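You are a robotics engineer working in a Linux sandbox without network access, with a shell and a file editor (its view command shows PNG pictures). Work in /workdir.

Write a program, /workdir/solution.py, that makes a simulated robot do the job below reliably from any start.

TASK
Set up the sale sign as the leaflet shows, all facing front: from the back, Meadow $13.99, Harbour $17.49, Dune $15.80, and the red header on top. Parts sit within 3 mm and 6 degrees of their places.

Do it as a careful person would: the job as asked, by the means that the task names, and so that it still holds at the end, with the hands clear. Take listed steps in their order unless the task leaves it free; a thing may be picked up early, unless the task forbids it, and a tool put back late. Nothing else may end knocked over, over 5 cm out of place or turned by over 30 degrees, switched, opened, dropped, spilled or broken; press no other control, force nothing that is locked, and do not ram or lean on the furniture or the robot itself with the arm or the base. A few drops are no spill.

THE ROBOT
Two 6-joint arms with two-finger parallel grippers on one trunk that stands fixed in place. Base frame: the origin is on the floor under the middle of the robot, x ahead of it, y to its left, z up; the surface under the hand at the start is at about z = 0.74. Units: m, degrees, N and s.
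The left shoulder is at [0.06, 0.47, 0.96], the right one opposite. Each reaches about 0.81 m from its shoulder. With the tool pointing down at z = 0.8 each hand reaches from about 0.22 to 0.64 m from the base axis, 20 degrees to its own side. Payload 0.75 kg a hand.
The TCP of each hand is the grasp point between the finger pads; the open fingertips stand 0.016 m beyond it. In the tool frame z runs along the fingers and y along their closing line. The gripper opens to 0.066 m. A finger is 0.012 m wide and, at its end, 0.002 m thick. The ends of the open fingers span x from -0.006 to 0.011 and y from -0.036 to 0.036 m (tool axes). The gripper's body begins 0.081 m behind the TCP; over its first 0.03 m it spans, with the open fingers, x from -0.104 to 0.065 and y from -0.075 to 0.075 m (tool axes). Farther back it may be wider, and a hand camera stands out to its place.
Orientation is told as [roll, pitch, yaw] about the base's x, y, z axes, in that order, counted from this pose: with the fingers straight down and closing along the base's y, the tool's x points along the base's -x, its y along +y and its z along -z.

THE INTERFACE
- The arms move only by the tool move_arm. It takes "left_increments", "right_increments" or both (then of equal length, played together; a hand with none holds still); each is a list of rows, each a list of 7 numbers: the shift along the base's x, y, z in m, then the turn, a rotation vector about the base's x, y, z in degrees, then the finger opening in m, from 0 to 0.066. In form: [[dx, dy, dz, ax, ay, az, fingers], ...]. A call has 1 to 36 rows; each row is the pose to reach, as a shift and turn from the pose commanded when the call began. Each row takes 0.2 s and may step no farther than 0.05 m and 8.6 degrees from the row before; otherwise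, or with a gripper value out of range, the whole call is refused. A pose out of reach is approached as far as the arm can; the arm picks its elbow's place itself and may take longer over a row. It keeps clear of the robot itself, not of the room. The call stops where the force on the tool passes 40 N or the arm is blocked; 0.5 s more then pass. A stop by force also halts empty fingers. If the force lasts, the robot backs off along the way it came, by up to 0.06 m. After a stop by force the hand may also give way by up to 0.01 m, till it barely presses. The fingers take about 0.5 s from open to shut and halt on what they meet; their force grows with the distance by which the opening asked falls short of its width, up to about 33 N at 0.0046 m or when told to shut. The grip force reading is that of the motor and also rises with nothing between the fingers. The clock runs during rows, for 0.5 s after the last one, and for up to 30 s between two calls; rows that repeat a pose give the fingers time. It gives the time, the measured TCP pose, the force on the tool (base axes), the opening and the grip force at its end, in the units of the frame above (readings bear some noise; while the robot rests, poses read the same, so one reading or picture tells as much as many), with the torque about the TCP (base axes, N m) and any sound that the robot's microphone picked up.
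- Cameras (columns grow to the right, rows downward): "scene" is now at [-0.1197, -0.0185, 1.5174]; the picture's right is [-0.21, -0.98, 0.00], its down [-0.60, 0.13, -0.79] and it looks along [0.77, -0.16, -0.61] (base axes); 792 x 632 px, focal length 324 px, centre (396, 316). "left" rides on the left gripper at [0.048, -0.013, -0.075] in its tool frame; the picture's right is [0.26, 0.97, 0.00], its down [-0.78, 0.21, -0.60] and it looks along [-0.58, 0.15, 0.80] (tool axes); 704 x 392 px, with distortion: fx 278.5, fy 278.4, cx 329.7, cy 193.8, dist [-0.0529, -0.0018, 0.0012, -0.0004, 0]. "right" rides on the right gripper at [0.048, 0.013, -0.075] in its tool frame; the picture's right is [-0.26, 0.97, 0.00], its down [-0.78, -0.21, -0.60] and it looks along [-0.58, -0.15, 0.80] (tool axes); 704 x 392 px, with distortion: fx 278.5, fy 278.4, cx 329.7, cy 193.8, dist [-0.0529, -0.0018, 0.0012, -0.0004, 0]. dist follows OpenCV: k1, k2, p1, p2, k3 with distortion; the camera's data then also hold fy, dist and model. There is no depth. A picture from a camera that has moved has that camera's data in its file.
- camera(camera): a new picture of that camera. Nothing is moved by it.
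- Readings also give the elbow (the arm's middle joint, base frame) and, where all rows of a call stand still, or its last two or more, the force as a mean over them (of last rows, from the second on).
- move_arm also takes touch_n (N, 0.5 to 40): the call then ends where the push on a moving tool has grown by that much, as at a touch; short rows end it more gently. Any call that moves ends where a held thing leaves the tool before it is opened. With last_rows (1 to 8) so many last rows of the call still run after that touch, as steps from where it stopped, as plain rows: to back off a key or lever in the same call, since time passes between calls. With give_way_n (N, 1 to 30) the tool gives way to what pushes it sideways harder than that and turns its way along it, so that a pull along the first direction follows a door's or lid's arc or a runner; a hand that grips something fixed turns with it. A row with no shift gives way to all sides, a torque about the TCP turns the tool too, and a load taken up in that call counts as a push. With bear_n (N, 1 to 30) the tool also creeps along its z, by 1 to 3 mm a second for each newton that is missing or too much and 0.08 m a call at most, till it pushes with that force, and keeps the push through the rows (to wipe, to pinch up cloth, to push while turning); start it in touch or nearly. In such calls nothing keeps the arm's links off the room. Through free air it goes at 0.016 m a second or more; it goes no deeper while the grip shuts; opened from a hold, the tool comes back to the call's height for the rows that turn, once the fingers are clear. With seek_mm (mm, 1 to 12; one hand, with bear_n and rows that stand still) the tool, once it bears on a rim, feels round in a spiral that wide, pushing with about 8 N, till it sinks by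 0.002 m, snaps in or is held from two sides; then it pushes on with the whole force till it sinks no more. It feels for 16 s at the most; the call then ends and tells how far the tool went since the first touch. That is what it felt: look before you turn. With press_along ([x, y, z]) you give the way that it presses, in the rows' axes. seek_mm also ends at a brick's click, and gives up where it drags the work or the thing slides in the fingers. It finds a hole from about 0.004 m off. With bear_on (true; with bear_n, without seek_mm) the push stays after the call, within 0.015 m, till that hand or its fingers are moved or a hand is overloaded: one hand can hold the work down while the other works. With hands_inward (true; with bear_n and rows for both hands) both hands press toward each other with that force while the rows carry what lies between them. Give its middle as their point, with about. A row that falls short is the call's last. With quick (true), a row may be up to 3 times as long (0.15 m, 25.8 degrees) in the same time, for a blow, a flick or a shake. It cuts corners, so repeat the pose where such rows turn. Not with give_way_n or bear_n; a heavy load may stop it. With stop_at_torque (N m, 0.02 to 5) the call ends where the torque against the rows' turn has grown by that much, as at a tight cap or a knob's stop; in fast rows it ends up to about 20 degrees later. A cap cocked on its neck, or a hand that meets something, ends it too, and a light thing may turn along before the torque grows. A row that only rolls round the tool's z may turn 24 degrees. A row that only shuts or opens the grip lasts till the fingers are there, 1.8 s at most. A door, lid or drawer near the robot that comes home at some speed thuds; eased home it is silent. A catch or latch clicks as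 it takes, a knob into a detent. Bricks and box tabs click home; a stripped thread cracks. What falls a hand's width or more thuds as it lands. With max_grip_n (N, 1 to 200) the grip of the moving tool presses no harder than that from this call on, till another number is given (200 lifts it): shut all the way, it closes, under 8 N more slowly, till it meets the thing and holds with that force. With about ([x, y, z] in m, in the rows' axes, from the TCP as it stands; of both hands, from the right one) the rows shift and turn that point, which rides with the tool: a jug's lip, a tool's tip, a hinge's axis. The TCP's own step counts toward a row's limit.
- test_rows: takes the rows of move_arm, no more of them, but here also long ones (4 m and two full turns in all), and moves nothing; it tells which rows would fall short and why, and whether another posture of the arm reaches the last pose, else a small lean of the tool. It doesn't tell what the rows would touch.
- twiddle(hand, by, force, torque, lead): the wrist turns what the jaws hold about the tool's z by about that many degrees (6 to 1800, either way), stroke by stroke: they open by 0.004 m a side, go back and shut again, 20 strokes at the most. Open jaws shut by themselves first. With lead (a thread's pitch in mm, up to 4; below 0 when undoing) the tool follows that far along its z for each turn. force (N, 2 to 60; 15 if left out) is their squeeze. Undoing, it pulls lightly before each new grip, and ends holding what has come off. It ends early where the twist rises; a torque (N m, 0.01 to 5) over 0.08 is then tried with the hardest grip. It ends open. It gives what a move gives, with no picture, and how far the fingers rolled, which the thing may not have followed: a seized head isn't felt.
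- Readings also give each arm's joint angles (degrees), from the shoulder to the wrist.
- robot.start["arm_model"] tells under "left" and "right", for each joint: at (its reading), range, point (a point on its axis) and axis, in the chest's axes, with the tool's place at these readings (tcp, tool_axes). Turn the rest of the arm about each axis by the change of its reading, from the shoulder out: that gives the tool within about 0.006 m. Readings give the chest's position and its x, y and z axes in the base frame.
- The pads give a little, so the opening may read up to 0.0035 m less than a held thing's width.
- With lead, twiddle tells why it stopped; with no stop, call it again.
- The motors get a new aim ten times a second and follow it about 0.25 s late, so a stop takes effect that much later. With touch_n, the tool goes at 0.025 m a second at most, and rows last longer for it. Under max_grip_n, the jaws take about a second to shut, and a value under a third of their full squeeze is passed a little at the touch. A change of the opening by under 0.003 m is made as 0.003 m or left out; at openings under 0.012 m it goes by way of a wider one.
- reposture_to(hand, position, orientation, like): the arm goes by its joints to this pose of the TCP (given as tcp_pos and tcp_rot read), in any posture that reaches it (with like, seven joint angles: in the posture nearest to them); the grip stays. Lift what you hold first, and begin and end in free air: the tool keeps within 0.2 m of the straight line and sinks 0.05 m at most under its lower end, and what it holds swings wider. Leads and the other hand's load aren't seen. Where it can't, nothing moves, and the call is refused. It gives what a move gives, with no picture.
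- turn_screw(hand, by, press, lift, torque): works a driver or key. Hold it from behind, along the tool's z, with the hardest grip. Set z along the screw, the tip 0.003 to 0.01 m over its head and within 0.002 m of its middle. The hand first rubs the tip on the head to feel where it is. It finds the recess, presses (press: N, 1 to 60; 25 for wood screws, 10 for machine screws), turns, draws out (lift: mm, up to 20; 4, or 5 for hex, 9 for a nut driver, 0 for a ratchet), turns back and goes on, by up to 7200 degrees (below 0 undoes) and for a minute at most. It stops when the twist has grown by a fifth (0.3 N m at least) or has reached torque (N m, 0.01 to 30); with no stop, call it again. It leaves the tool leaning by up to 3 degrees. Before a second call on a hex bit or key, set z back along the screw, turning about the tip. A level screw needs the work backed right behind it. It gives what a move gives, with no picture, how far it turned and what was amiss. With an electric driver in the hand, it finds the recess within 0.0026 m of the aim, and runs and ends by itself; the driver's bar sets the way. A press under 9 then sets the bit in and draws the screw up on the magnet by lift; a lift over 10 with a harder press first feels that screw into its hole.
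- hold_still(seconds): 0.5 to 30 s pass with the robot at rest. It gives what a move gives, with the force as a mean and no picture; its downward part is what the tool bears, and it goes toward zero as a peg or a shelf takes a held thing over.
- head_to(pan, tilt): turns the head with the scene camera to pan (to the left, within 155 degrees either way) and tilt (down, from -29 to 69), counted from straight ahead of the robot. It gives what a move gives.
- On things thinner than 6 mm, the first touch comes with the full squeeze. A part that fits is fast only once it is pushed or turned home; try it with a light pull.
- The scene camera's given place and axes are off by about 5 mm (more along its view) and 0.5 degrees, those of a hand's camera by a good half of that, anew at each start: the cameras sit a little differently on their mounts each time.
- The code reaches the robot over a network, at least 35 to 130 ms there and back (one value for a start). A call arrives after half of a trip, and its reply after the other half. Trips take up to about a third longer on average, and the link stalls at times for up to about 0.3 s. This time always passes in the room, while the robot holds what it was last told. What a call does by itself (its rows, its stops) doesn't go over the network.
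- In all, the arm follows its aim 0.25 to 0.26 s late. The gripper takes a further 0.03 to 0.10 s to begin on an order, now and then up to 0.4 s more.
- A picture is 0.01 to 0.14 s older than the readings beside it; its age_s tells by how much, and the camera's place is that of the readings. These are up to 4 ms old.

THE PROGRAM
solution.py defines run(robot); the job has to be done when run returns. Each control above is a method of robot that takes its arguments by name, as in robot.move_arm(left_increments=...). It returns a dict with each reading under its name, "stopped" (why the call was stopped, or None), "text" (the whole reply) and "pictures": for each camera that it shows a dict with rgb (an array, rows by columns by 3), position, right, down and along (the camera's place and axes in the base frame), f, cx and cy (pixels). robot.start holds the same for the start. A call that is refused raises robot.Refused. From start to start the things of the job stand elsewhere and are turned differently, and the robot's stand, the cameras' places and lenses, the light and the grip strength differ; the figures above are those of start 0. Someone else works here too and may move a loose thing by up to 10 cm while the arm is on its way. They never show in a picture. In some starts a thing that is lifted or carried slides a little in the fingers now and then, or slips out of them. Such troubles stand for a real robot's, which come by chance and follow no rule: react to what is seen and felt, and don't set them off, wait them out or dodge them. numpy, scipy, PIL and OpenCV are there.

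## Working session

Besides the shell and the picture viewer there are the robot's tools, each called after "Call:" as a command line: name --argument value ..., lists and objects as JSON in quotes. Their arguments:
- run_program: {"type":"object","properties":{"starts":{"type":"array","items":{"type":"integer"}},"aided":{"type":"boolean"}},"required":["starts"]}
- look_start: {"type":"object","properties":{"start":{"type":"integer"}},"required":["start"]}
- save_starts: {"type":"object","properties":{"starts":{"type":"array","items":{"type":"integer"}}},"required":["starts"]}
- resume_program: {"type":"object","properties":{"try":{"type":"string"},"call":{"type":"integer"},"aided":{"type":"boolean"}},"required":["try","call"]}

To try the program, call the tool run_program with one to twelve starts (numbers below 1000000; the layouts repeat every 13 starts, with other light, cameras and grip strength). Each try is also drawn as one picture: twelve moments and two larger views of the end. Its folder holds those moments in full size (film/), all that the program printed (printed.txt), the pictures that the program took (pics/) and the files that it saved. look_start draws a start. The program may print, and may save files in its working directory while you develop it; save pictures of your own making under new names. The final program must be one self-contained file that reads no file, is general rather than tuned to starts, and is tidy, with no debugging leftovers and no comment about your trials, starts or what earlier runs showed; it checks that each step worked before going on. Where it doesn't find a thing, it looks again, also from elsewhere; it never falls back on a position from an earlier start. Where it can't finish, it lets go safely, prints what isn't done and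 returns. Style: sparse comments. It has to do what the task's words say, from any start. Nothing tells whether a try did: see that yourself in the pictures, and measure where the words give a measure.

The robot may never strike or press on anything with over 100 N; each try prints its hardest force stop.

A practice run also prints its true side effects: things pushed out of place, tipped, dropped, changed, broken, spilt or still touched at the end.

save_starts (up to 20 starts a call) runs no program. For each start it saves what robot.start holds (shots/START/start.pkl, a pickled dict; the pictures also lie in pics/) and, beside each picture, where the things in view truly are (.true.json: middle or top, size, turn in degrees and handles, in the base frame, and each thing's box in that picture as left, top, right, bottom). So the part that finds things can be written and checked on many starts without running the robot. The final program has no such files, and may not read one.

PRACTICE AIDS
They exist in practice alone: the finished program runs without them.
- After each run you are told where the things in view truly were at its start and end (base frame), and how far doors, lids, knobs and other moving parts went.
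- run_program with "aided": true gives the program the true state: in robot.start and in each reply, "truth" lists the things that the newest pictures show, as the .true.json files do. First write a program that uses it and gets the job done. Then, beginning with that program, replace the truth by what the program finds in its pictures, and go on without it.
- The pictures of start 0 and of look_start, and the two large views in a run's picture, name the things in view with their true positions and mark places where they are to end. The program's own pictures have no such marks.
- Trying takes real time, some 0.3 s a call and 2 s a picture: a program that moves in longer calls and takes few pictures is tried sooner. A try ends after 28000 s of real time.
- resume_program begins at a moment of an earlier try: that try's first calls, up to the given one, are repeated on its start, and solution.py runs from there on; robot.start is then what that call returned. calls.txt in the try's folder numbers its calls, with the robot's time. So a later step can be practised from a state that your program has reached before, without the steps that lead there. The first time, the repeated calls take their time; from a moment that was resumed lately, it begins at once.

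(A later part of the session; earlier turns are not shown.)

```bash
cd /workdir && cat src/i_job.py
```

```text
# ---------------------------------------------------------------- the job

# Where the pads go in the stand's frame, their tilt in degrees, and how much of the arm's bearing they follow.
STAND_VIEWS = [(0.03, 0.04, 0.15, 15, 0.5), (0, 0, 0.12, 30, 1), (0.12, 0.09, 0.13, 20, 0.7), (0, 0.08, 0.13, 0, 0.2),
               (0.06, 0.02, 0.12, 10, 0.7), (-0.03, 0.05, 0.11, 25, 0.6), (0.08, 0.1, 0.11, 15, 1)]


class Job:
    def __init__(self, robot):
        self.robot = robot
        self.arms = [Arm(robot, "left"), Arm(robot, "right")]
        self.world = World(self.arms)
        self.plan = Planner(self.world)
        self.active = None
        self.oriented = False
        self.open_views = {}
        self.pockets = [Pocket(name, row, column)
                        for row, block, price in ROWS for column, name in enumerate([block, *price])]
        self.slot = Slot()
        self.seats = self.pockets + [self.slot]

    # -- getting about

    def park(self, arm):
        rest = tool_pose((0.32, 0.47 * arm.side, 0.99))
        if arm.miss(rest) < 0.03:
            return
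        if self.world.stand is None:
            above = shifted(arm.pose, max(0.97 - arm.pose[2, 3], 0) * UP)
            arm.follow(joint_path(arm.hand, np.array([arm.pose, above, rest])))
        else:
            arm.follow(self.plan.route(arm, rest))
        arm.restate_aim()

    def travel(self, arm, goal):
        if self.active not in (None, arm):
            self.park(self.active)
        self.active = arm
        for _ in range(2):
            arm.follow(self.plan.route(arm, goal))
            if arm.miss(goal) < 12 * MM:
                return
            arm.restate_aim()
        raise Mishap(f"the {arm.hand} arm fell short of its goal")

    def look(self, arm, around=True):
        self.check_grip(arm)
        return self.world.look(arm, around)

    def check_grip(self, arm):
        thing = arm.held
        if thing and arm.gap < min(2 * thing.model.half.min() - 4.5 * MM, 0.02):
            arm.release(OPEN)
            self.world.forget(thing)
            raise Mishap(f"the {thing.name} has left the fingers")

    # -- finding things

    def survey(self):
        if self.oriented:
            return True
        for arm in self.arms:
            arm.opening = OPEN
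            self.park(arm)
            any(arm.find_mount() for _ in range(3))
            self.open_views[arm] = arm.picture()
        if not any(map(self.world.find_stand, self.head_views())):
            raise Mishap("the stand is not to be seen")
        if self.world.header not in self.world.things:
            any(map(self.world.find_header, self.head_views()))
        for arm in self.arms[::-1]:
            self.view_stand(arm)
        self.oriented = True
        self.search(lambda: not self.world.lacking(), self.world.stand[:3, 3], 0.3)
        return True

    def head_views(self):
        for arm in self.arms:
            self.park(arm)
        for pan in (-10, -28, 10, 28):
            self.robot.head_to(pan=pan, tilt=40)
            yield Picture(self.robot.camera(camera="scene")["pictures"]["scene"])

    def view(self, thing):
        """Look at a part from near by. Gives the parts that are seen there."""
        arm, T = self.plan.view_of(self.open_views, thing)
        if arm is None:
            return []
        arm.opening = OPEN
        self.travel(arm, T)
        return self.look(arm).things

    def view_at(self, thing, seat):
        thing.or_at = self.world.stand @ seat.rests
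        return self.view(thing)

    def view_stand(self, arm):
        """Look at the stand from a few poses, which tells the errors of the arm's readings."""
        found = 0
        for x, y, z, tilt, share in STAND_VIEWS:
            p = apply(self.world.stand, (x, y * arm.side, z))
            out = unit((p - SHOULDER[arm.hand]) * [1, 1, 0])
            pads = p - out * np.arange(0, 0.2, 0.01)[:, None]
            views = tool_pose(pads, tilt * DEG, share * np.arctan2(out[1], out[0]))
            self.travel(arm, views[np.argmax(strain(arm, views) < 0.5)])
            found += self.look(arm, found > 0).stand is not None
            if found == 3:
                break
        if not found:
            raise Mishap(f"the {arm.hand} camera doesn't see the stand")

    def search(self, done, about, radius):
        """Look over the table, nearest to a point first, until done() says so."""
        weight = np.exp(-norm(CELLS[:, :2] - about[:2], axis=1) / radius)
        for _ in range(2):
            for _ in range(16):
                if done():
                    return True
                arm, view = self.plan.next_view(self.open_views, weight * ~self.world.seen)
                if arm is None:
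                    break
                arm.opening = OPEN
                self.travel(arm, view)
                self.look(arm)
                self.world.seen |= in_view(self.open_views[arm], view @ arm.mount, CELLS)
            self.world.seen[:] = False
        return done()

    def find(self, name):
        if name != "header":
            about = self.world.last_places.get(name, self.world.stand[:3, 3])
            self.search(lambda: name not in self.world.lacking(), about, 0.1)
            return bool(self.world.loose(name))
        for _ in range(3):
            if any(thing in self.view(thing) for thing in self.world.loose(name)):
                return True
            any(map(self.world.find_header, self.head_views()))
        return False

    # -- handling

    def reach(self, thing, seat, places):
        """Bring open fingers round a part. Gives the arm, and whether the part can go straight to its seat."""
        name = thing.name
        for _ in range(4):
            _, arm, grip, width, direct = self.plan.choose(thing, seat, places)
            if arm is None:
                break
            before = thing.pose
            arm.opening = opening_for(width)
            self.travel(arm, hovering(levelled(thing.pose) @ grip))
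            seen = self.look(arm).things
            if thing not in (self.world.things if thing.model.bare else seen):
                break
            if thing.name != name:
                raise Mishap(f"the {name} looks different from near by")
            T = levelled(thing.pose) @ grip
            stages = np.array([T, hovering(T, 0.3), hovering(T, 0.6)])
            if (norm(before[:3, 3] - thing.pose[:3, 3]) < 12 * MM and angle_between(before, thing.pose) < 12 * DEG
                    and self.plan.fits(arm, thing, stages, arm.opening)):
                for goal, tolerance in ((hovering(T, 0.45), 2 * MM), (T, 1.5 * MM)):
                    arm.line(goal)
                    arm.settle(goal, tolerance)
                return arm, direct
        self.world.forget(thing)
        raise Mishap(f"the {name} is not where it was, or can't be reached")

    def lift(self, arm, thing):
        start, opening, thing.pressed = arm.pose, arm.opening, False
        arm.grip(thing)
        width = 2 * np.abs(thing.in_tool[1, :3]) @ thing.model.half
        if width - 4 * MM < arm.gap < width + 14 * MM:
            above = shifted(arm.pose, 0.04 * UP)
            arm.line(above)
            if arm.gap < width + 0.6 * MM and arm.miss(above) < 0.025:
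                self.look(arm)
                return
            arm.relax()
            arm.line(start)
        arm.release(opening)
        arm.line(hovering(start))
        raise Mishap(f"the {thing.name} is not gripped well, or is stuck")

    def set_down(self, arm, seat=None, places=None):
        thing, width = arm.held, arm.gap + MM
        for _ in range(4):
            grip = inv(thing.in_tool)
            _, place = self.plan.best_place(arm, thing, grip, width, places or self.plan.places(thing, seat))
            if place is None:
                _, place = self.plan.best_place(arm, thing, grip, width, self.plan.places(thing, None))
            if place is None:
                raise Mishap(f"there is no room for the {thing.name}")
            self.travel(arm, shifted(place @ grip, 0.04 * UP))
            known = len(self.world.things)
            self.look(arm)
            T = place @ inv(thing.in_tool)
            if len(self.world.things) <= known and self.plan.fits(arm, thing, T[None], width):
                break
            places = None
        arm.line(shifted(T, 6 * MM * UP), shifted(T, -(4 if thing.name == "header" else 2) * MM * UP))
        self.leave(arm)

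    def leave(self, arm):
        arm.relax()
        if arm.held.name == "header":
            self.balance(arm, arm.held)
        else:
            arm.release(opening_for(arm.gap + MM))
        arm.line(arm.pose @ pose((0, 0, -0.025)), hovering(arm.pose))
        self.look(arm)

    def balance(self, arm, thing):
        """Let the header come to rest between loose fingers, until it is seen to stand by itself."""
        arm.release(0.008)
        for _ in range(6):
            self.robot.hold_still(seconds=1)
            arm.set_opening(0.026)
            lean, sure = self.world.see_lean(arm, thing)
            if sure and norm(lean) < 4.5 * DEG:
                break
            arm.set_opening(0.008)
            arm.line(shifted(arm.pose, -2 * MM * sure * unit(lean)))
        arm.set_opening(0.036)

    def insert(self, arm, seat):
        """Lower one corner of the leaning part into its seat, slide it into the seat's corner, and let it stand up."""
        thing = arm.held

        def tool(*entry):
            return self.world.stand @ seat.entry(arm.side, *entry) @ inv(thing.in_tool)

        for tries in range(5):
            costs, (lean,) = self.plan.seat_costs(arm, thing, seat, inv(thing.in_tool)[None])
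            if not np.isfinite(costs[0]):
                return False
            entering, grip = np.maximum(lean, seat.entering), thing.in_tool
            self.travel(arm, tool(entering, 3.5, 3.5, 22))
            first = self.look(arm, False)
            arm.line(tool(entering, 3.5, 3.5, 6))
            second = self.look(arm, False)
            if not (first.stand or second.stand or seat.resurveyed):
                self.oriented, seat.resurveyed = False, True
                raise Mishap("the stand is not seen where it was")
            if angle_between(grip, thing.in_tool) > 4 * DEG:
                continue
            arm.settle(tool(entering, 3.5, 3.5, 2.5), 1.5 * MM)
            deeper = -1.5 * MM * min(tries, 2) * UP
            arm.line(*[shifted(tool(*entry), deeper) for entry in seat.stroke(entering, lean)], step=2 * MM)
            self.look(arm, False)
            arm.relax()
            if seat.entered(inv(self.world.stand) @ thing.pose, arm.side, tries):
                self.drop_in(arm, seat, tool((0, 0), 3, 0, -4))
                return True
            arm.line(shifted(arm.pose, 0.025 * UP))
        return False

    def drop_in(self, arm, seat, upright):
        """Let the part fall home. The header is pushed upright between the loose fingers, so that it slides down."""
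        thing = arm.held
        arm.release(arm.gap + (11 if seat is self.slot else 5) * MM)
        thing.or_at = self.world.stand @ seat.rests
        if seat is self.slot:
            skews = np.arange(-24, 25) * DEG
            T = upright @ pose(PAD, rot(0, skews)) @ pose(-PAD)
            costs = strain(arm, T) + np.abs(skews) / (3 * DEG)
            if np.isfinite(costs.min()):
                arm.line(T[costs.argmin()], step=2 * MM)
            arm.set_opening(0.04)
        arm.line(shifted(arm.pose, 0.02 * UP), hovering(arm.pose))
        if seat is not self.slot:
            self.look(arm)
        if not self.seated(seat):
            self.view_at(thing, seat)

    def straighten(self, thing):
        """Shift the header to its place in the slot with a light pinch. A hard grip would jam it there."""
        foot = apply(inv(self.world.stand @ self.slot.pose) @ thing.pose, -thing.model.half * UP)
        along = -foot[1] - 2.5 * MM * np.sign(foot[1]) if foot[2] > 3 * MM - thing.model.half[2] else 0
        arm, _ = self.reach(thing, self.slot, self.plan.places(thing, self.slot))
        arm.set_opening(0, max_grip_n=4)
        for _ in range(6):
            back = 0.4 * MM - apply(inv(self.world.stand @ self.slot.pose) @ arm.pose, PAD)[0]
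            if along or abs(back) > 0.9 * MM:
                arm.line(shifted(arm.pose, self.world.stand[:3, :3] @ [back, along, 0]))
            along = 0
        arm.set_opening(0.04)
        arm.line(shifted(arm.pose, 0.02 * UP), hovering(arm.pose))
        self.view_at(thing, self.slot)

    def press(self, thing, seat):
        """Push down a part that is wedged in its pocket. A grip would jam it there."""
        thing.pressed, top = True, seat.half * UP
        p = (apply(self.world.stand @ seat.pose, top) + apply(thing.pose, top)) / 2
        arm, T = self.plan.touch(thing, p)
        T = inv(self.world.stand) @ T
        arm.opening = 0
        self.travel(arm, shifted(self.world.stand @ T, 0.035 * UP))
        self.look(arm, False)
        arm.line(*shifted(self.world.stand @ T, np.array([[12], [-5]]) * MM * UP), step=3 * MM)
        arm.line(shifted(arm.pose, 0.035 * UP))
        self.view_at(thing, seat)

    def empty_hands(self):
        for arm in self.arms:
            self.check_grip(arm)
            thing = arm.held
            if thing:
                thing.place(arm, thing.in_tool)
                if room(apply(thing.pose, thing.model.corners()), self.world.boxes(thing)) < 2 * MM:
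                    self.leave(arm)
                else:
                    self.set_down(arm)

    # -- the order of the work

    def seated(self, seat):
        for thing in self.world.loose(seat.name):
            if thing.sighted and not any(thing is arm.held for arm in self.arms) and self.world.misfit(thing, seat) < 1:
                thing.seat = seat
        return any(thing.seat is seat for thing in self.world.things)

    def advance(self, seat):
        """Take the next step towards filling a seat. True if there is none left to take."""
        if self.survey() and self.seated(seat) or not self.find(seat.name) or self.seated(seat):
            return True
        near = [thing for thing in self.world.things if not thing.seat and self.world.is_at(thing, seat)]
        strays = [thing for thing in near if thing.name != seat.name]
        if strays:
            arm, _ = self.reach(strays[0], None, self.plan.places(strays[0], None))
            self.lift(arm, strays[0])
            self.set_down(arm)
        elif near and seat is self.slot:
            self.straighten(near[0])
        elif near and not near[0].pressed and angle_between(near[0].pose, self.world.stand) < 35 * DEG:
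            self.press(near[0], seat)
        else:
            loose = self.world.loose(seat.name)
            loose = near or [thing for thing in loose if thing.model.bare] or loose
            places = self.plan.places(loose[0], seat)
            thing = min(loose, key=lambda thing: self.plan.choose(thing, seat, places)[0])
            arm, direct = self.reach(thing, seat, places)
            self.lift(arm, thing)
            if not (direct and self.insert(arm, seat)):
                self.set_down(arm, seat, places)
        return self.seated(seat)

    def inspect(self):
        """Look at the seated parts once more. One that isn't seen in its place counts as loose again."""
        pending = [thing for thing in self.world.things if thing.seat]
        for thing in pending * 2:
            if thing in pending:
                seen = [other for other in self.view_at(thing, thing.seat) if other is thing or other.name != "header"]
                pending = [other for other in pending if other not in seen or self.world.misfit(other, other.seat) > 1]
        for thing in pending:
            thing.seat, thing.sighted = None, False
        return True

    def retire(self):
        for arm in self.arms:
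            self.park(arm)
        return True

    def persist(self, tries, step, *arguments):
        """Repeat a step until it is done, with empty hands before each try, and other grips if it keeps failing."""
        mishaps = 0
        for _ in range(tries):
            self.plan.bias = RNG.normal(0, 0.5 * max(mishaps - 1, 0), 3)
            try:
                self.empty_hands()
                if step(*arguments):
                    return True
            except Mishap as mishap:
                print(f"Trouble: {mishap}.")
                mishaps += 1
        return False

    def missing(self):
        return [seat for seat in self.seats if not any(thing.seat is seat for thing in self.world.things)]

    def work(self):
        for _ in range(3):
            if not self.missing() or not self.persist(3, self.survey):
                return
            side = np.sign(self.world.stand[1, 3])
            pockets = sorted(self.pockets, key=lambda seat: (-seat.row, seat.name in DIGITS, side * seat.pose[1, 3]))
            for seat in pockets + [self.slot]:
                self.persist(10, self.advance, seat)
            self.persist(3, self.inspect)


def run(robot):
    job = Job(robot)
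    job.work()
    job.persist(5, job.retire)
    missing = [seat.label for seat in job.missing()]
    print("Not done: " + ", ".join(missing) if missing else "The sign is set up.")
```

```bash
cd /workdir && cat src/g_world.py
```

```text
# ---------------------------------------------------------------- what is where

STEP_BOXES = [(pose(((x0 + x1) / 2, 0, z / 2)), np.array([(x1 - x0) / 2, HALF_WIDTH, z / 2]))
              for x0, x1, z in zip(STEP_X, STEP_X[1:], STEP_Z)]
PART_BOXES = [(pose((x + POCKET_X, y, z + 6 * MM)), np.r_[half, 15 * MM])
              for x, z in zip(STEP_X[:3], STEP_Z) for y, half in zip(POCKET_Y, POCKET_HALF)]
PART_BOXES.append((pose((SLOT_X, 0, STEP_Z[3] + 0.03)), np.r_[SLOT_HALF, 0.03]))
LEAFLET_LEAN = turn(1, 29 * DEG)
LEAFLET_BOX = pose((0.003, 0, 0.15)), np.array([0.005, 0.218, 0.155])
TRUNK_BOX = pose((0, 0, 0.9)), np.array([0.15, 0.33, 0.4])
HOLDER_BOX = pose((0, 0, -0.031)), np.array([0.022, 0.06, 0.01])
CELLS = grid(np.arange(0.25, 0.85, 0.02), np.arange(-0.75, 0.76, 0.02), [TABLE_Z + PART_HEIGHT])
UPRIGHT_TURNS = turn(2, np.array([-25, 25, 0, -65, 65, 180, 130, -130]) * DEG)
ERROR_SPREAD = np.r_[np.full(6, 3 * DEG), np.full(6, 0.4 * DEG), np.full(3, 3 * MM)]


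def best_pose(pic, groups, poses, blur):
    scores = np.concatenate([likeness(pic, groups, inv(pic.cam) @ part, blur) for part in np.array_split(poses, 20)])
    return poses[scores.argmax()], scores.max()


def whitener(cov):
    return np.linalg.cholesky(inv(cov)).T


class Thing:
    """A part or the stand, placed by where it was in a hand's frame at certain joint readings."""

    def __init__(self, model, arm, in_tool):
        self.model, self.name = model, getattr(model, "name", "stand")
        self.seat, self.handled, self.pressed, self.votes = None, False, False, 0
        self.place(arm, in_tool)

    def place(self, arm, in_tool):
        self.arm, self.q, self.in_tool = arm, arm.q, in_tool
        self.doubt, self.sighted, self.or_at = spread(4, 3), False, []
        self.refresh()

    def refresh(self):
        self.pose = corrected(self.arm.hand, self.q, self.arm.errors) @ self.in_tool


class Calibration:
    """The errors of both arms' readings, from views of the stand and of parts that stand on the table."""

    def __init__(self, arms, stand):
        self.arms = arms
        self.marks = [[] for _ in arms]
        self.guess = np.r_[arms[0].errors, arms[1].errors, stand[:2, 3], yaw_of(stand)]
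        self.prior = np.diag(np.r_[ERROR_SPREAD, ERROR_SPREAD, 15 * MM, 15 * MM, 3 * DEG] ** -2)
        self.x = self.guess.copy()

    def add(self, arm, fit, height=None):
        in_tool = arm.mount @ fit.K
        noise = moved_cov(spread(1, 0.3), in_tool) + spread(0.3, 0.1 if height is None else 0.5)
        cov = inv(fit.info + np.eye(6)) + noise
        weight = np.zeros((6, 6))
        told = slice(0, 6) if height is None else slice(2, 5)
        weight[told, told] = whitener(cov[told, told])
        self.marks[self.arms.index(arm)].append((arm.q, in_tool, weight, height or 0))

    def residuals(self, x):
        stand = pose(np.c_[x[:, 30:32], np.full(len(x), TABLE_Z)], rot(2, x[:, 32]))[:, None]
        out = []
        for i, (arm, marks) in enumerate(zip(self.arms, self.marks)):
            if marks:
                q, in_tool, weight, height = map(np.array, zip(*marks))
                M = corrected(arm.hand, q, x[:, None, 15 * i:15 * i + 15]) @ in_tool
                D = inv(stand) @ M
                r = np.stack([D[..., 0, 3], D[..., 1, 3], D[..., 2, 3] - height,
                              D[..., 2, 1], -D[..., 2, 0], D[..., 1, 0]], -1)
                out.append(np.einsum("nij,mnj->mni", weight, r))
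        return np.concatenate(out, 1)

    def solve(self):
        for scale in (30, 3, 3) if sum(map(len, self.marks)) < 40 else (3,):
            r = self.residuals(np.r_[[self.x], self.x + 1e-6 * np.eye(33)])
            w = np.repeat(1 / (1 + (norm(r[0], axis=1) / scale) ** 2), 6)
            J, r = (r[1:] - r[0]).reshape(33, -1) / 1e-6, r[0].ravel()
            self.x -= np.linalg.solve((J * w) @ J.T + self.prior, J @ (w * r) + self.prior @ (self.x - self.guess))
        for i, arm in enumerate(self.arms):
            arm.errors = self.x[15 * i:15 * i + 15]


class World:
    def __init__(self, arms):
        self.arms = arms
        self.things = []
        self.fixtures = []
        self.stand = self.stand_view = self.header = self.holder = self.calibration = None
        self.seen = np.zeros(len(CELLS), bool)
        self.last_places = {}

    def loose(self, name):
        return [thing for thing in self.things if thing.name == name and not thing.seat]

    def lacking(self):
        names = [thing.name for thing in self.things]
        return {name for name in WANTED if names.count(name) < WANTED.count(name)}

    def forget(self, thing):
        """The part is no longer where it was: the table around there has to be searched again."""
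        self.things = [other for other in self.things if other is not thing]
        self.last_places[thing.name] = thing.pose[:3, 3]
        self.seen &= norm(CELLS[:, :2] - thing.pose[:2, 3], axis=1) > 0.25

    def find_stand(self, pic):
        """The stand and the leaflet, roughly, in a picture of the head's camera."""
        eye = pic.cam[:3, 3] - (0.47, 0, TABLE_Z)
        groups = [(feature, P[::2], values[::2]) for feature, P, values in open_groups(STAND, eye, PART_BOXES)]
        places = grid(np.arange(0.25, 0.72, 0.012), np.arange(-0.45, 0.45, 0.012), [TABLE_Z])
        poses = np.concatenate([pose(places, rot(2, a * DEG)) for a in range(-24, 25, 12)])
        rough, _ = best_pose(pic, groups, poses, 2)
        cov = spread([8, 8, 1], [0.2, 0.2, 4])
        fits = [locate(pic, STAND, inv(pic.cam) @ rough, cov, PART_BOXES) for _ in range(2)]
        fit = max(fits, key=lambda fit: fit.support)
        if Sighting(pic, STAND, fit, PART_BOXES).likeness < 0.5:
            return False
        found = pic.cam @ fit.K
        self.stand = pose((*found[:2, 3], TABLE_Z), rot(2, yaw_of(found)))
        self.calibration, self.stand_view = Calibration(self.arms, self.stand), None
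        sheet = grid(np.arange(0.28, 0.01, -0.02), np.arange(0.2, -0.21, -0.02), [0])[:, ::-1]
        places = grid(np.arange(0.23, 0.36, 0.006), np.arange(-0.25, 0.25, 0.006), [0])
        poses = np.concatenate([self.stand @ pose(places, rot(2, a * DEG)) @ LEAFLET_LEAN for a in (-4, 0, 4)])
        leaflet, score = best_pose(pic, [("light", sheet, -bitmap("leaflet").ravel())], poses, 1)
        if score < 0.4:
            leaflet = self.stand @ pose((0.27, 0, 0)) @ LEAFLET_LEAN
        self.fixtures = [(inv(self.stand) @ leaflet @ LEAFLET_BOX[0], LEAFLET_BOX[1])] + STEP_BOXES
        return True

    def find_header(self, pic):
        """The upright header, roughly, in a picture of the head's camera."""
        model, found = MODELS["header"], []
        in_slot = apply(self.stand, (SLOT_X, 0, STEP_Z[3] - SLOT_DEPTH + model.half[2]))
        for p in colour_guesses(pic, "header", self.ground) + [in_slot]:
            places = p + grid(np.arange(-30, 31, 6), np.arange(-30, 31, 6), [0]) * MM
            poses = np.concatenate([pose(places, rot(2, a * DEG)) for a in range(-78, 79, 6)])
            rough, _ = best_pose(pic, model.shades_from(pic.cam[:3, 3] - p), poses, 1)
            cov = spread([4, 4, 0.5], [0.3, 0.3, 3])
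            found.append(Sighting(pic, model, track(pic, model, inv(pic.cam) @ rough, cov, (), (2, 2, 2))))
        best, arm = max(found, key=lambda s: s.score), self.arms[1]
        if best.likeness < 0.4:
            return False
        in_tool = inv(arm.pose) @ best.pose
        self.holder = self.holder or Thing(model, arm, in_tool)
        self.header = self.header or Thing(model, arm, in_tool)
        self.header.place(arm, in_tool)
        self.header.doubt = spread([12, 12, 4], [1.5, 1.5, 3])
        self.things = [thing for thing in self.things if thing is not self.header] + [self.header]
        return True

    def boxes(self, without=None):
        boxes = [(thing.pose, thing.model.half) for thing in self.things if thing is not without]
        if self.holder is not None and not (without and without.name == "header"):
            boxes.append((self.holder.pose @ HOLDER_BOX[0], HOLDER_BOX[1]))
        return boxes + [(self.stand @ M, half) for M, half in self.fixtures] + [TRUNK_BOX]

    def screens(self, pic, M, size, without=None):
        """The boxes that may hide something of that size at M, in its frame."""
        eye, near = pic.cam[:3, 3], []
        for box, half in self.boxes(without):
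            t = np.clip((box[:3, 3] - eye) @ (M[:3, 3] - eye) / norm(M[:3, 3] - eye) ** 2, 0, 1)
            itself = norm(box[:3, 3] - M[:3, 3]) < 18 * MM and half.max() < 0.03
            if norm(eye + t * (M[:3, 3] - eye) - box[:3, 3]) < size + norm(half) and not itself:
                near.append((inv(M) @ box, half))
        return near

    def ground(self, P):
        local = apply(inv(self.stand), P)
        step = stand_height(local, False)
        return TABLE_Z + np.where(step > 0, step - POCKET_DEPTH / 2, 0)

    def sight(self, pic, model, M, cov, without=None, coarse=False, outline=None):
        screens, K, reaches = self.screens(pic, M, norm(model.half), without), inv(pic.cam) @ M, (3, 2, 2, 2)
        fit = locate(pic, model, K, cov, screens, outline) if coarse else track(pic, model, K, cov, screens, reaches)
        if model.name in BLOCKS and not model.bare:
            turned = fit.K @ pose(R=BARE[model.name].symmetries)
            evidence = print_evidence(pic, model.name, turned)
            if evidence.max() > max(print_evidence(pic, model.name, fit.K), 0) + 0.18:
                fit = track(pic, model, turned[evidence.argmax()], cov, screens, reaches)
        return Sighting(pic, model, fit, screens)

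    def resight(self, pic, thing, M, cov):
        """A known part where it is expected: first by its edges alone, then by a wider search."""
        def merit(sighting):
            x = untwist(inv(M) @ sighting.pose)
            return sighting.score - 0.002 * x @ np.linalg.solve(cov, x)

        best = self.sight(pic, thing.model, M, cov, thing)
        for outline in (None, None, BARE.get(thing.name)):
            if not (best.good if outline else best.clear):
                best = max(best, self.sight(pic, thing.model, M, cov, thing, True, outline), key=merit)
        return best

    def see_stand(self, arm, pic):
        K = inv(pic.cam) @ self.stand
        points = apply(K, STAND.edge)
        if (pic.shows(points) & (norm(points, axis=1) < 0.3)).sum() < 200:
            return None
        model = Assembly([thing.seat for thing in self.things if thing.seat])
        screens = [(inv(self.stand) @ thing.pose, thing.model.half - 1.2 * MM * bool(thing.seat))
                   for thing in self.things if norm(thing.pose[:3, 3] - self.stand[:3, 3]) < 0.35]
        lever = inv(arm.pose) @ self.stand
        known = bool(self.calibration.marks[self.arms.index(arm)])
        fit = track(pic, model, K, moved_cov(spread(3, 1), lever), screens, (6, 4, 3, 2, 2))
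        for shift, angle in ((3, 1), (4, 1.5), (10, 3)) if known else ((10, 3),) * 5:
            if fit.support < 0.8:
                other = locate(pic, model, K, moved_cov(spread(shift, angle), lever), screens)
                fit = max(fit, other, key=lambda fit: fit.support)
        return fit if fit.support > 0.66 and fit.count > 130 else None

    def see_held(self, arm, pic):
        """Measure how the held part sits in the fingers. It can slide and pivot, but stays square between them."""
        thing, best = arm.held, None
        for slip in (1, 3, 3):
            cov = moved_cov(spread([3 * slip, 0.4, 3 * slip], [1, 4 * slip, 1]), pose(-PAD) @ thing.in_tool)
            sighting = self.resight(pic, thing, arm.pose @ squared(thing.in_tool), cov)
            in_tool = arm.mount @ sighting.fit.K
            error = squared(in_tool) @ inv(in_tool)
            square = norm(apply(error, PAD) - PAD) < 2 * MM and angle_between(error, np.eye(4)) < 6 * DEG
            if square and (sighting.good or sighting.fit.support > 0.85):
                best = sighting if best is None or sighting.score > best.score else best
                if best.clear:
                    break
        if best:
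            thing.place(arm, arm.mount @ best.fit.K)
        pic.hide(apply(inv(arm.mount) @ thing.in_tool, thing.model.corners()), 3)
        return best

    def see_lean(self, arm, thing):
        """Which way and how far the header leans between the open fingers, and whether that is seen well."""
        pic, foot = arm.picture(), pose(-thing.model.half * UP)
        guesses = inv(pic.cam) @ thing.pose @ foot @ turn(1, np.arange(-18, 19, 3) * DEG) @ inv(foot)
        fits = [track(pic, thing.model, K, spread(2, 0.7), reaches=(8, 5, 3, 2, 2)) for K in guesses]
        best = max(fits, key=lambda fit: fit.support)
        return (pic.cam @ best.K)[:3, 2] * [1, 1, 0], best.support > 0.65

    def discover(self, pic):
        found = [max((self.sight(pic, MODELS[name], M, spread(5, 3)) for name, M in guess), key=lambda s: s.score)
                 for guess in digit_guesses(pic, self.ground)]
        for name in BLOCKS:
            known = [thing for thing in self.things if thing.name == name]
            if not any(thing.seat or thing is arm.held for thing in known for arm in self.arms):
                places = [thing.pose[:3, 3] for thing in known if not thing.model.bare]
                found += self.discover_block(pic, MODELS[name], UPRIGHT_TURNS, places)
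        return [s for s in found + self.discover_tumbled(pic) if s.good and self.on_ground(s)]

    def on_ground(self, sighting):
        lowest = apply(sighting.pose, sighting.model.corners())[:, 2].min()
        return abs(lowest - self.ground(sighting.pose[:3, 3])) < 14 * MM

    def discover_block(self, pic, model, turns, known=()):
        for p in colour_guesses(pic, model.name, self.ground):
            if norm(p - pic.cam[:3, 3]) < 0.34 and all(norm(place - p) > model.half[1] for place in known):
                for M in shifted(turns, p + (np.abs(turns[:, 2, :3]) @ model.half - model.half[2])[:, None] * UP):
                    face = pose(R=rot(2, -yaw_of(M @ resting(M))) @ M[:3, :3])
                    cov = moved_cov(spread([8, 8, 3], [2, 2, 18]), face)
                    sighting = self.sight(pic, model, M, cov, coarse=True)
                    told = model.bare or print_evidence(pic, model.name, sighting.fit.K) > 0.15
                    if told and sighting.clear and sighting.fit.count > 55:
                        return [sighting]
        return []

    def discover_tumbled(self, pic):
        """Parts that have gone missing may lie on any face, so they are sought by their shape."""
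        lost, found = self.lacking() & set(self.last_places), []
        turns = turn(2, np.array([-60, 0, 60]) * DEG)
        for name in lost & set(BLOCKS):
            found += self.discover_block(pic, BARE[name], np.r_[turns, turns @ turn(0, np.pi / 2)])
        if lost - set(BLOCKS):
            def unclaimed(p):
                return norm(p - pic.cam[:3, 3]) < 0.27 and all(norm(p - t.pose[:3, 3]) > 22 * MM for t in self.things)

            for M in [M for M in cube_guesses(pic, self.ground) if unclaimed(M[:3, 3])][:8]:
                name = min(lost - set(BLOCKS), key=lambda name: norm(self.last_places[name] - M[:3, 3]))
                sighting = self.sight(pic, BARE[name], M, spread([3, 3, 2], [3, 3, 5]), coarse=True)
                if sighting.clear and sighting.fit.count > 70 and unclaimed(sighting.pose[:3, 3]):
                    return found + [sighting]
        return found

    def orient(self, pic, thing):
        """Vote on which way round a tumbled part lies, by where its prints are seen and where they are not."""
        turns = thing.model.symmetries
        K = inv(thing.arm.mount) @ thing.in_tool @ pose(R=turns)
        thing.votes = np.maximum(thing.votes, -0.5) + print_evidence(pic, thing.name, K)
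        upright, unchanged = turns[:, :, 2] @ thing.pose[2, :3], np.trace(turns, axis1=1, axis2=2)
        best = turns[np.argmax(thing.votes + 0.02 * upright + 0.002 * unchanged)]
        thing.votes = thing.votes[np.einsum("ab,ibc,jac->ij", best, turns, turns).argmax(1)]
        thing.place(thing.arm, thing.in_tool @ pose(R=best))

    def lay_flat(self, pic, thing):
        """An outline alone tells distance and tilt badly, so they are taken from the table that the part lies on."""
        M, eye = levelled(thing.pose, 20 * DEG), pic.cam[:3, 3]
        if self.ground(M[:3, 3]) == TABLE_Z:
            ray, height = M[:3, 3] - eye, TABLE_Z + np.abs(M[2, :3]) @ thing.model.half
            thing.place(thing.arm, inv(thing.arm.pose) @ shifted(M, ray * (height - M[2, 3]) / ray[2]))
            thing.doubt = moved_cov(spread([3, 3, 0.5], [0.3, 0.3, 3]), pose(R=M[:3, :3]))

    def share_in_view(self, pic, thing):
        model, K = thing.model, inv(pic.cam) @ thing.pose
        screens, edge = self.screens(pic, thing.pose, norm(model.half), thing), model.edge[:model.rim]
        return np.mean(pic.shows(apply(K, edge)) & ~unseen(model, edge, inv(K)[:3, 3], screens))

    def look(self, arm, around=True):
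        """Take a picture with the hand's camera and learn what it shows."""
        pic = arm.picture([-arm.side])
        pic.held = self.see_held(arm, pic) if arm.held else None
        arm.hide_fingers(pic, [arm.side])
        pic.stand = self.see_stand(arm, pic)
        if pic.stand:
            self.calibration.add(arm, pic.stand)
            self.stand_view = Thing(STAND, arm, arm.mount @ pic.stand.K)
            self.recalibrate(arm, pic)
        pic.things = self.see_things(arm, pic) if around else []
        return pic

    def see_things(self, arm, pic):
        sightings, confirmed = self.discover(pic), []
        for thing in list(self.things):
            distance = norm(thing.pose[:3, 3] - pic.cam[:3, 3])
            here = [s for s in sightings if norm(s.pose[:3, 3] - thing.pose[:3, 3]) < 18 * MM]
            sightings = [s for s in sightings if s not in here]
            share = self.share_in_view(pic, thing) if distance < (0.4 if thing.name == "header" else 0.26) else 0
            found = any(s.clear and s.model is MODELS[thing.name] for s in here)
            if share > (0.2 if thing.name == "header" else 0.33) and not found:
                here += [self.resight(pic, thing, M, thing.doubt) for M in (thing.pose, *thing.or_at)]
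            fitting = [s for s in here
                       if s.good and (s.model is thing.model or s.clear and not s.model.bare and not thing.seat)]
            if fitting:
                confirmed.append((thing, max(fitting, key=lambda s: (not s.model.bare, s.score))))
            elif share > 0.85 and not thing.seat and max(s.score for s in here) < 0.7:
                self.forget(thing)
        for sighting in sorted(sightings, key=lambda s: (not s.clear, s.model.bare, -s.score)):
            if all(norm(sighting.pose[:3, 3] - s.pose[:3, 3]) > 18 * MM for _, s in confirmed):
                name = sighting.model.name
                self.things = [thing for thing in self.things if name in DIGITS or thing.name != name]
                self.things.append(Thing(sighting.model, arm, np.eye(4)))
                confirmed.append((self.things[-1], sighting))
        for thing, sighting in confirmed:
            thing.model, thing.name = sighting.model, sighting.model.name
            if not thing.model.bare:
                thing.votes = 0
                if tilt_of(sighting.pose) > 45 * DEG:
                    thing.model = BARE.get(thing.name, thing.model)
            thing.place(arm, arm.mount @ sighting.fit.K)
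            thing.sighted = not thing.model.bare
            on_table = self.ground(thing.pose[:3, 3]) == TABLE_Z and tilt_of(thing.pose) < 6 * DEG
            if thing.name == "header":
                self.holder = self.holder if thing.handled else Thing(thing.model, arm, thing.in_tool)
                thing.doubt = spread([3, 3, 2], [0.8, 0.8, 1.2])
            elif thing.model.bare:
                self.orient(pic, thing)
                self.lay_flat(pic, thing)
            elif on_table and sighting.clear and norm(sighting.fit.K[:3, 3]) < 0.26:
                self.calibration.add(arm, sighting.fit, PART_HEIGHT / 2)
        self.recalibrate(arm, pic)
        self.seen |= in_view(pic, pic.cam, CELLS)
        return [thing for thing, _ in confirmed]

    def misfit(self, thing, seat):
        """How far a part is from its seat; 1 is the most that the noise of its last sighting explains."""
        place = self.stand @ seat.pose
        shift, angle = thing.pose[:3, 3] - place[:3, 3], angle_between(place, thing.pose)
        ray = unit(thing.pose[:3, :3] @ apply(inv(thing.in_tool), thing.arm.mount[:3, 3]))
        return max(norm(np.cross(shift, ray)) / (2.2 * MM), abs(shift @ ray) / (4 * MM), angle / seat.slack)

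    def is_at(self, thing, seat):
        """Whether a part is in its seat or on it, if not well."""
        offset = apply(inv(self.stand @ seat.pose), thing.pose[:3, 3])
        near = np.all(np.abs(offset) < np.maximum(seat.half, 0.013) + [0, 0, 0.01])
        return near and (seat.name != "header" or tilt_of(thing.pose) < 25 * DEG)

    def recalibrate(self, arm, pic):
        if any(self.calibration.marks):
            self.calibration.solve()
        pic.cam = arm.pose @ arm.mount
        for thing in filter(None, self.things + [self.stand_view, self.holder]):
            thing.refresh()
        if self.stand_view:
            self.stand = self.stand_view.pose
        for thing in self.things:
            if thing.seat and not (pic.stand and thing.arm is arm and thing.q is arm.q):
                thing.pose = self.stand @ thing.seat.pose


def in_view(pic, cams, points):
    """Whether a cube's top at these points would be seen whole and sharp from these camera poses."""
    local = apply(inv(cams), points)
    distance = norm(local, axis=-1)
    return ((sample(pic.inner(), pic.project(local)) > 0.9) & (distance < 0.29) & (local[..., 2] > 0.55 * distance)
            & (cams[..., 2, 3, None] - points[:, 2] > 0.5 * distance))
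```

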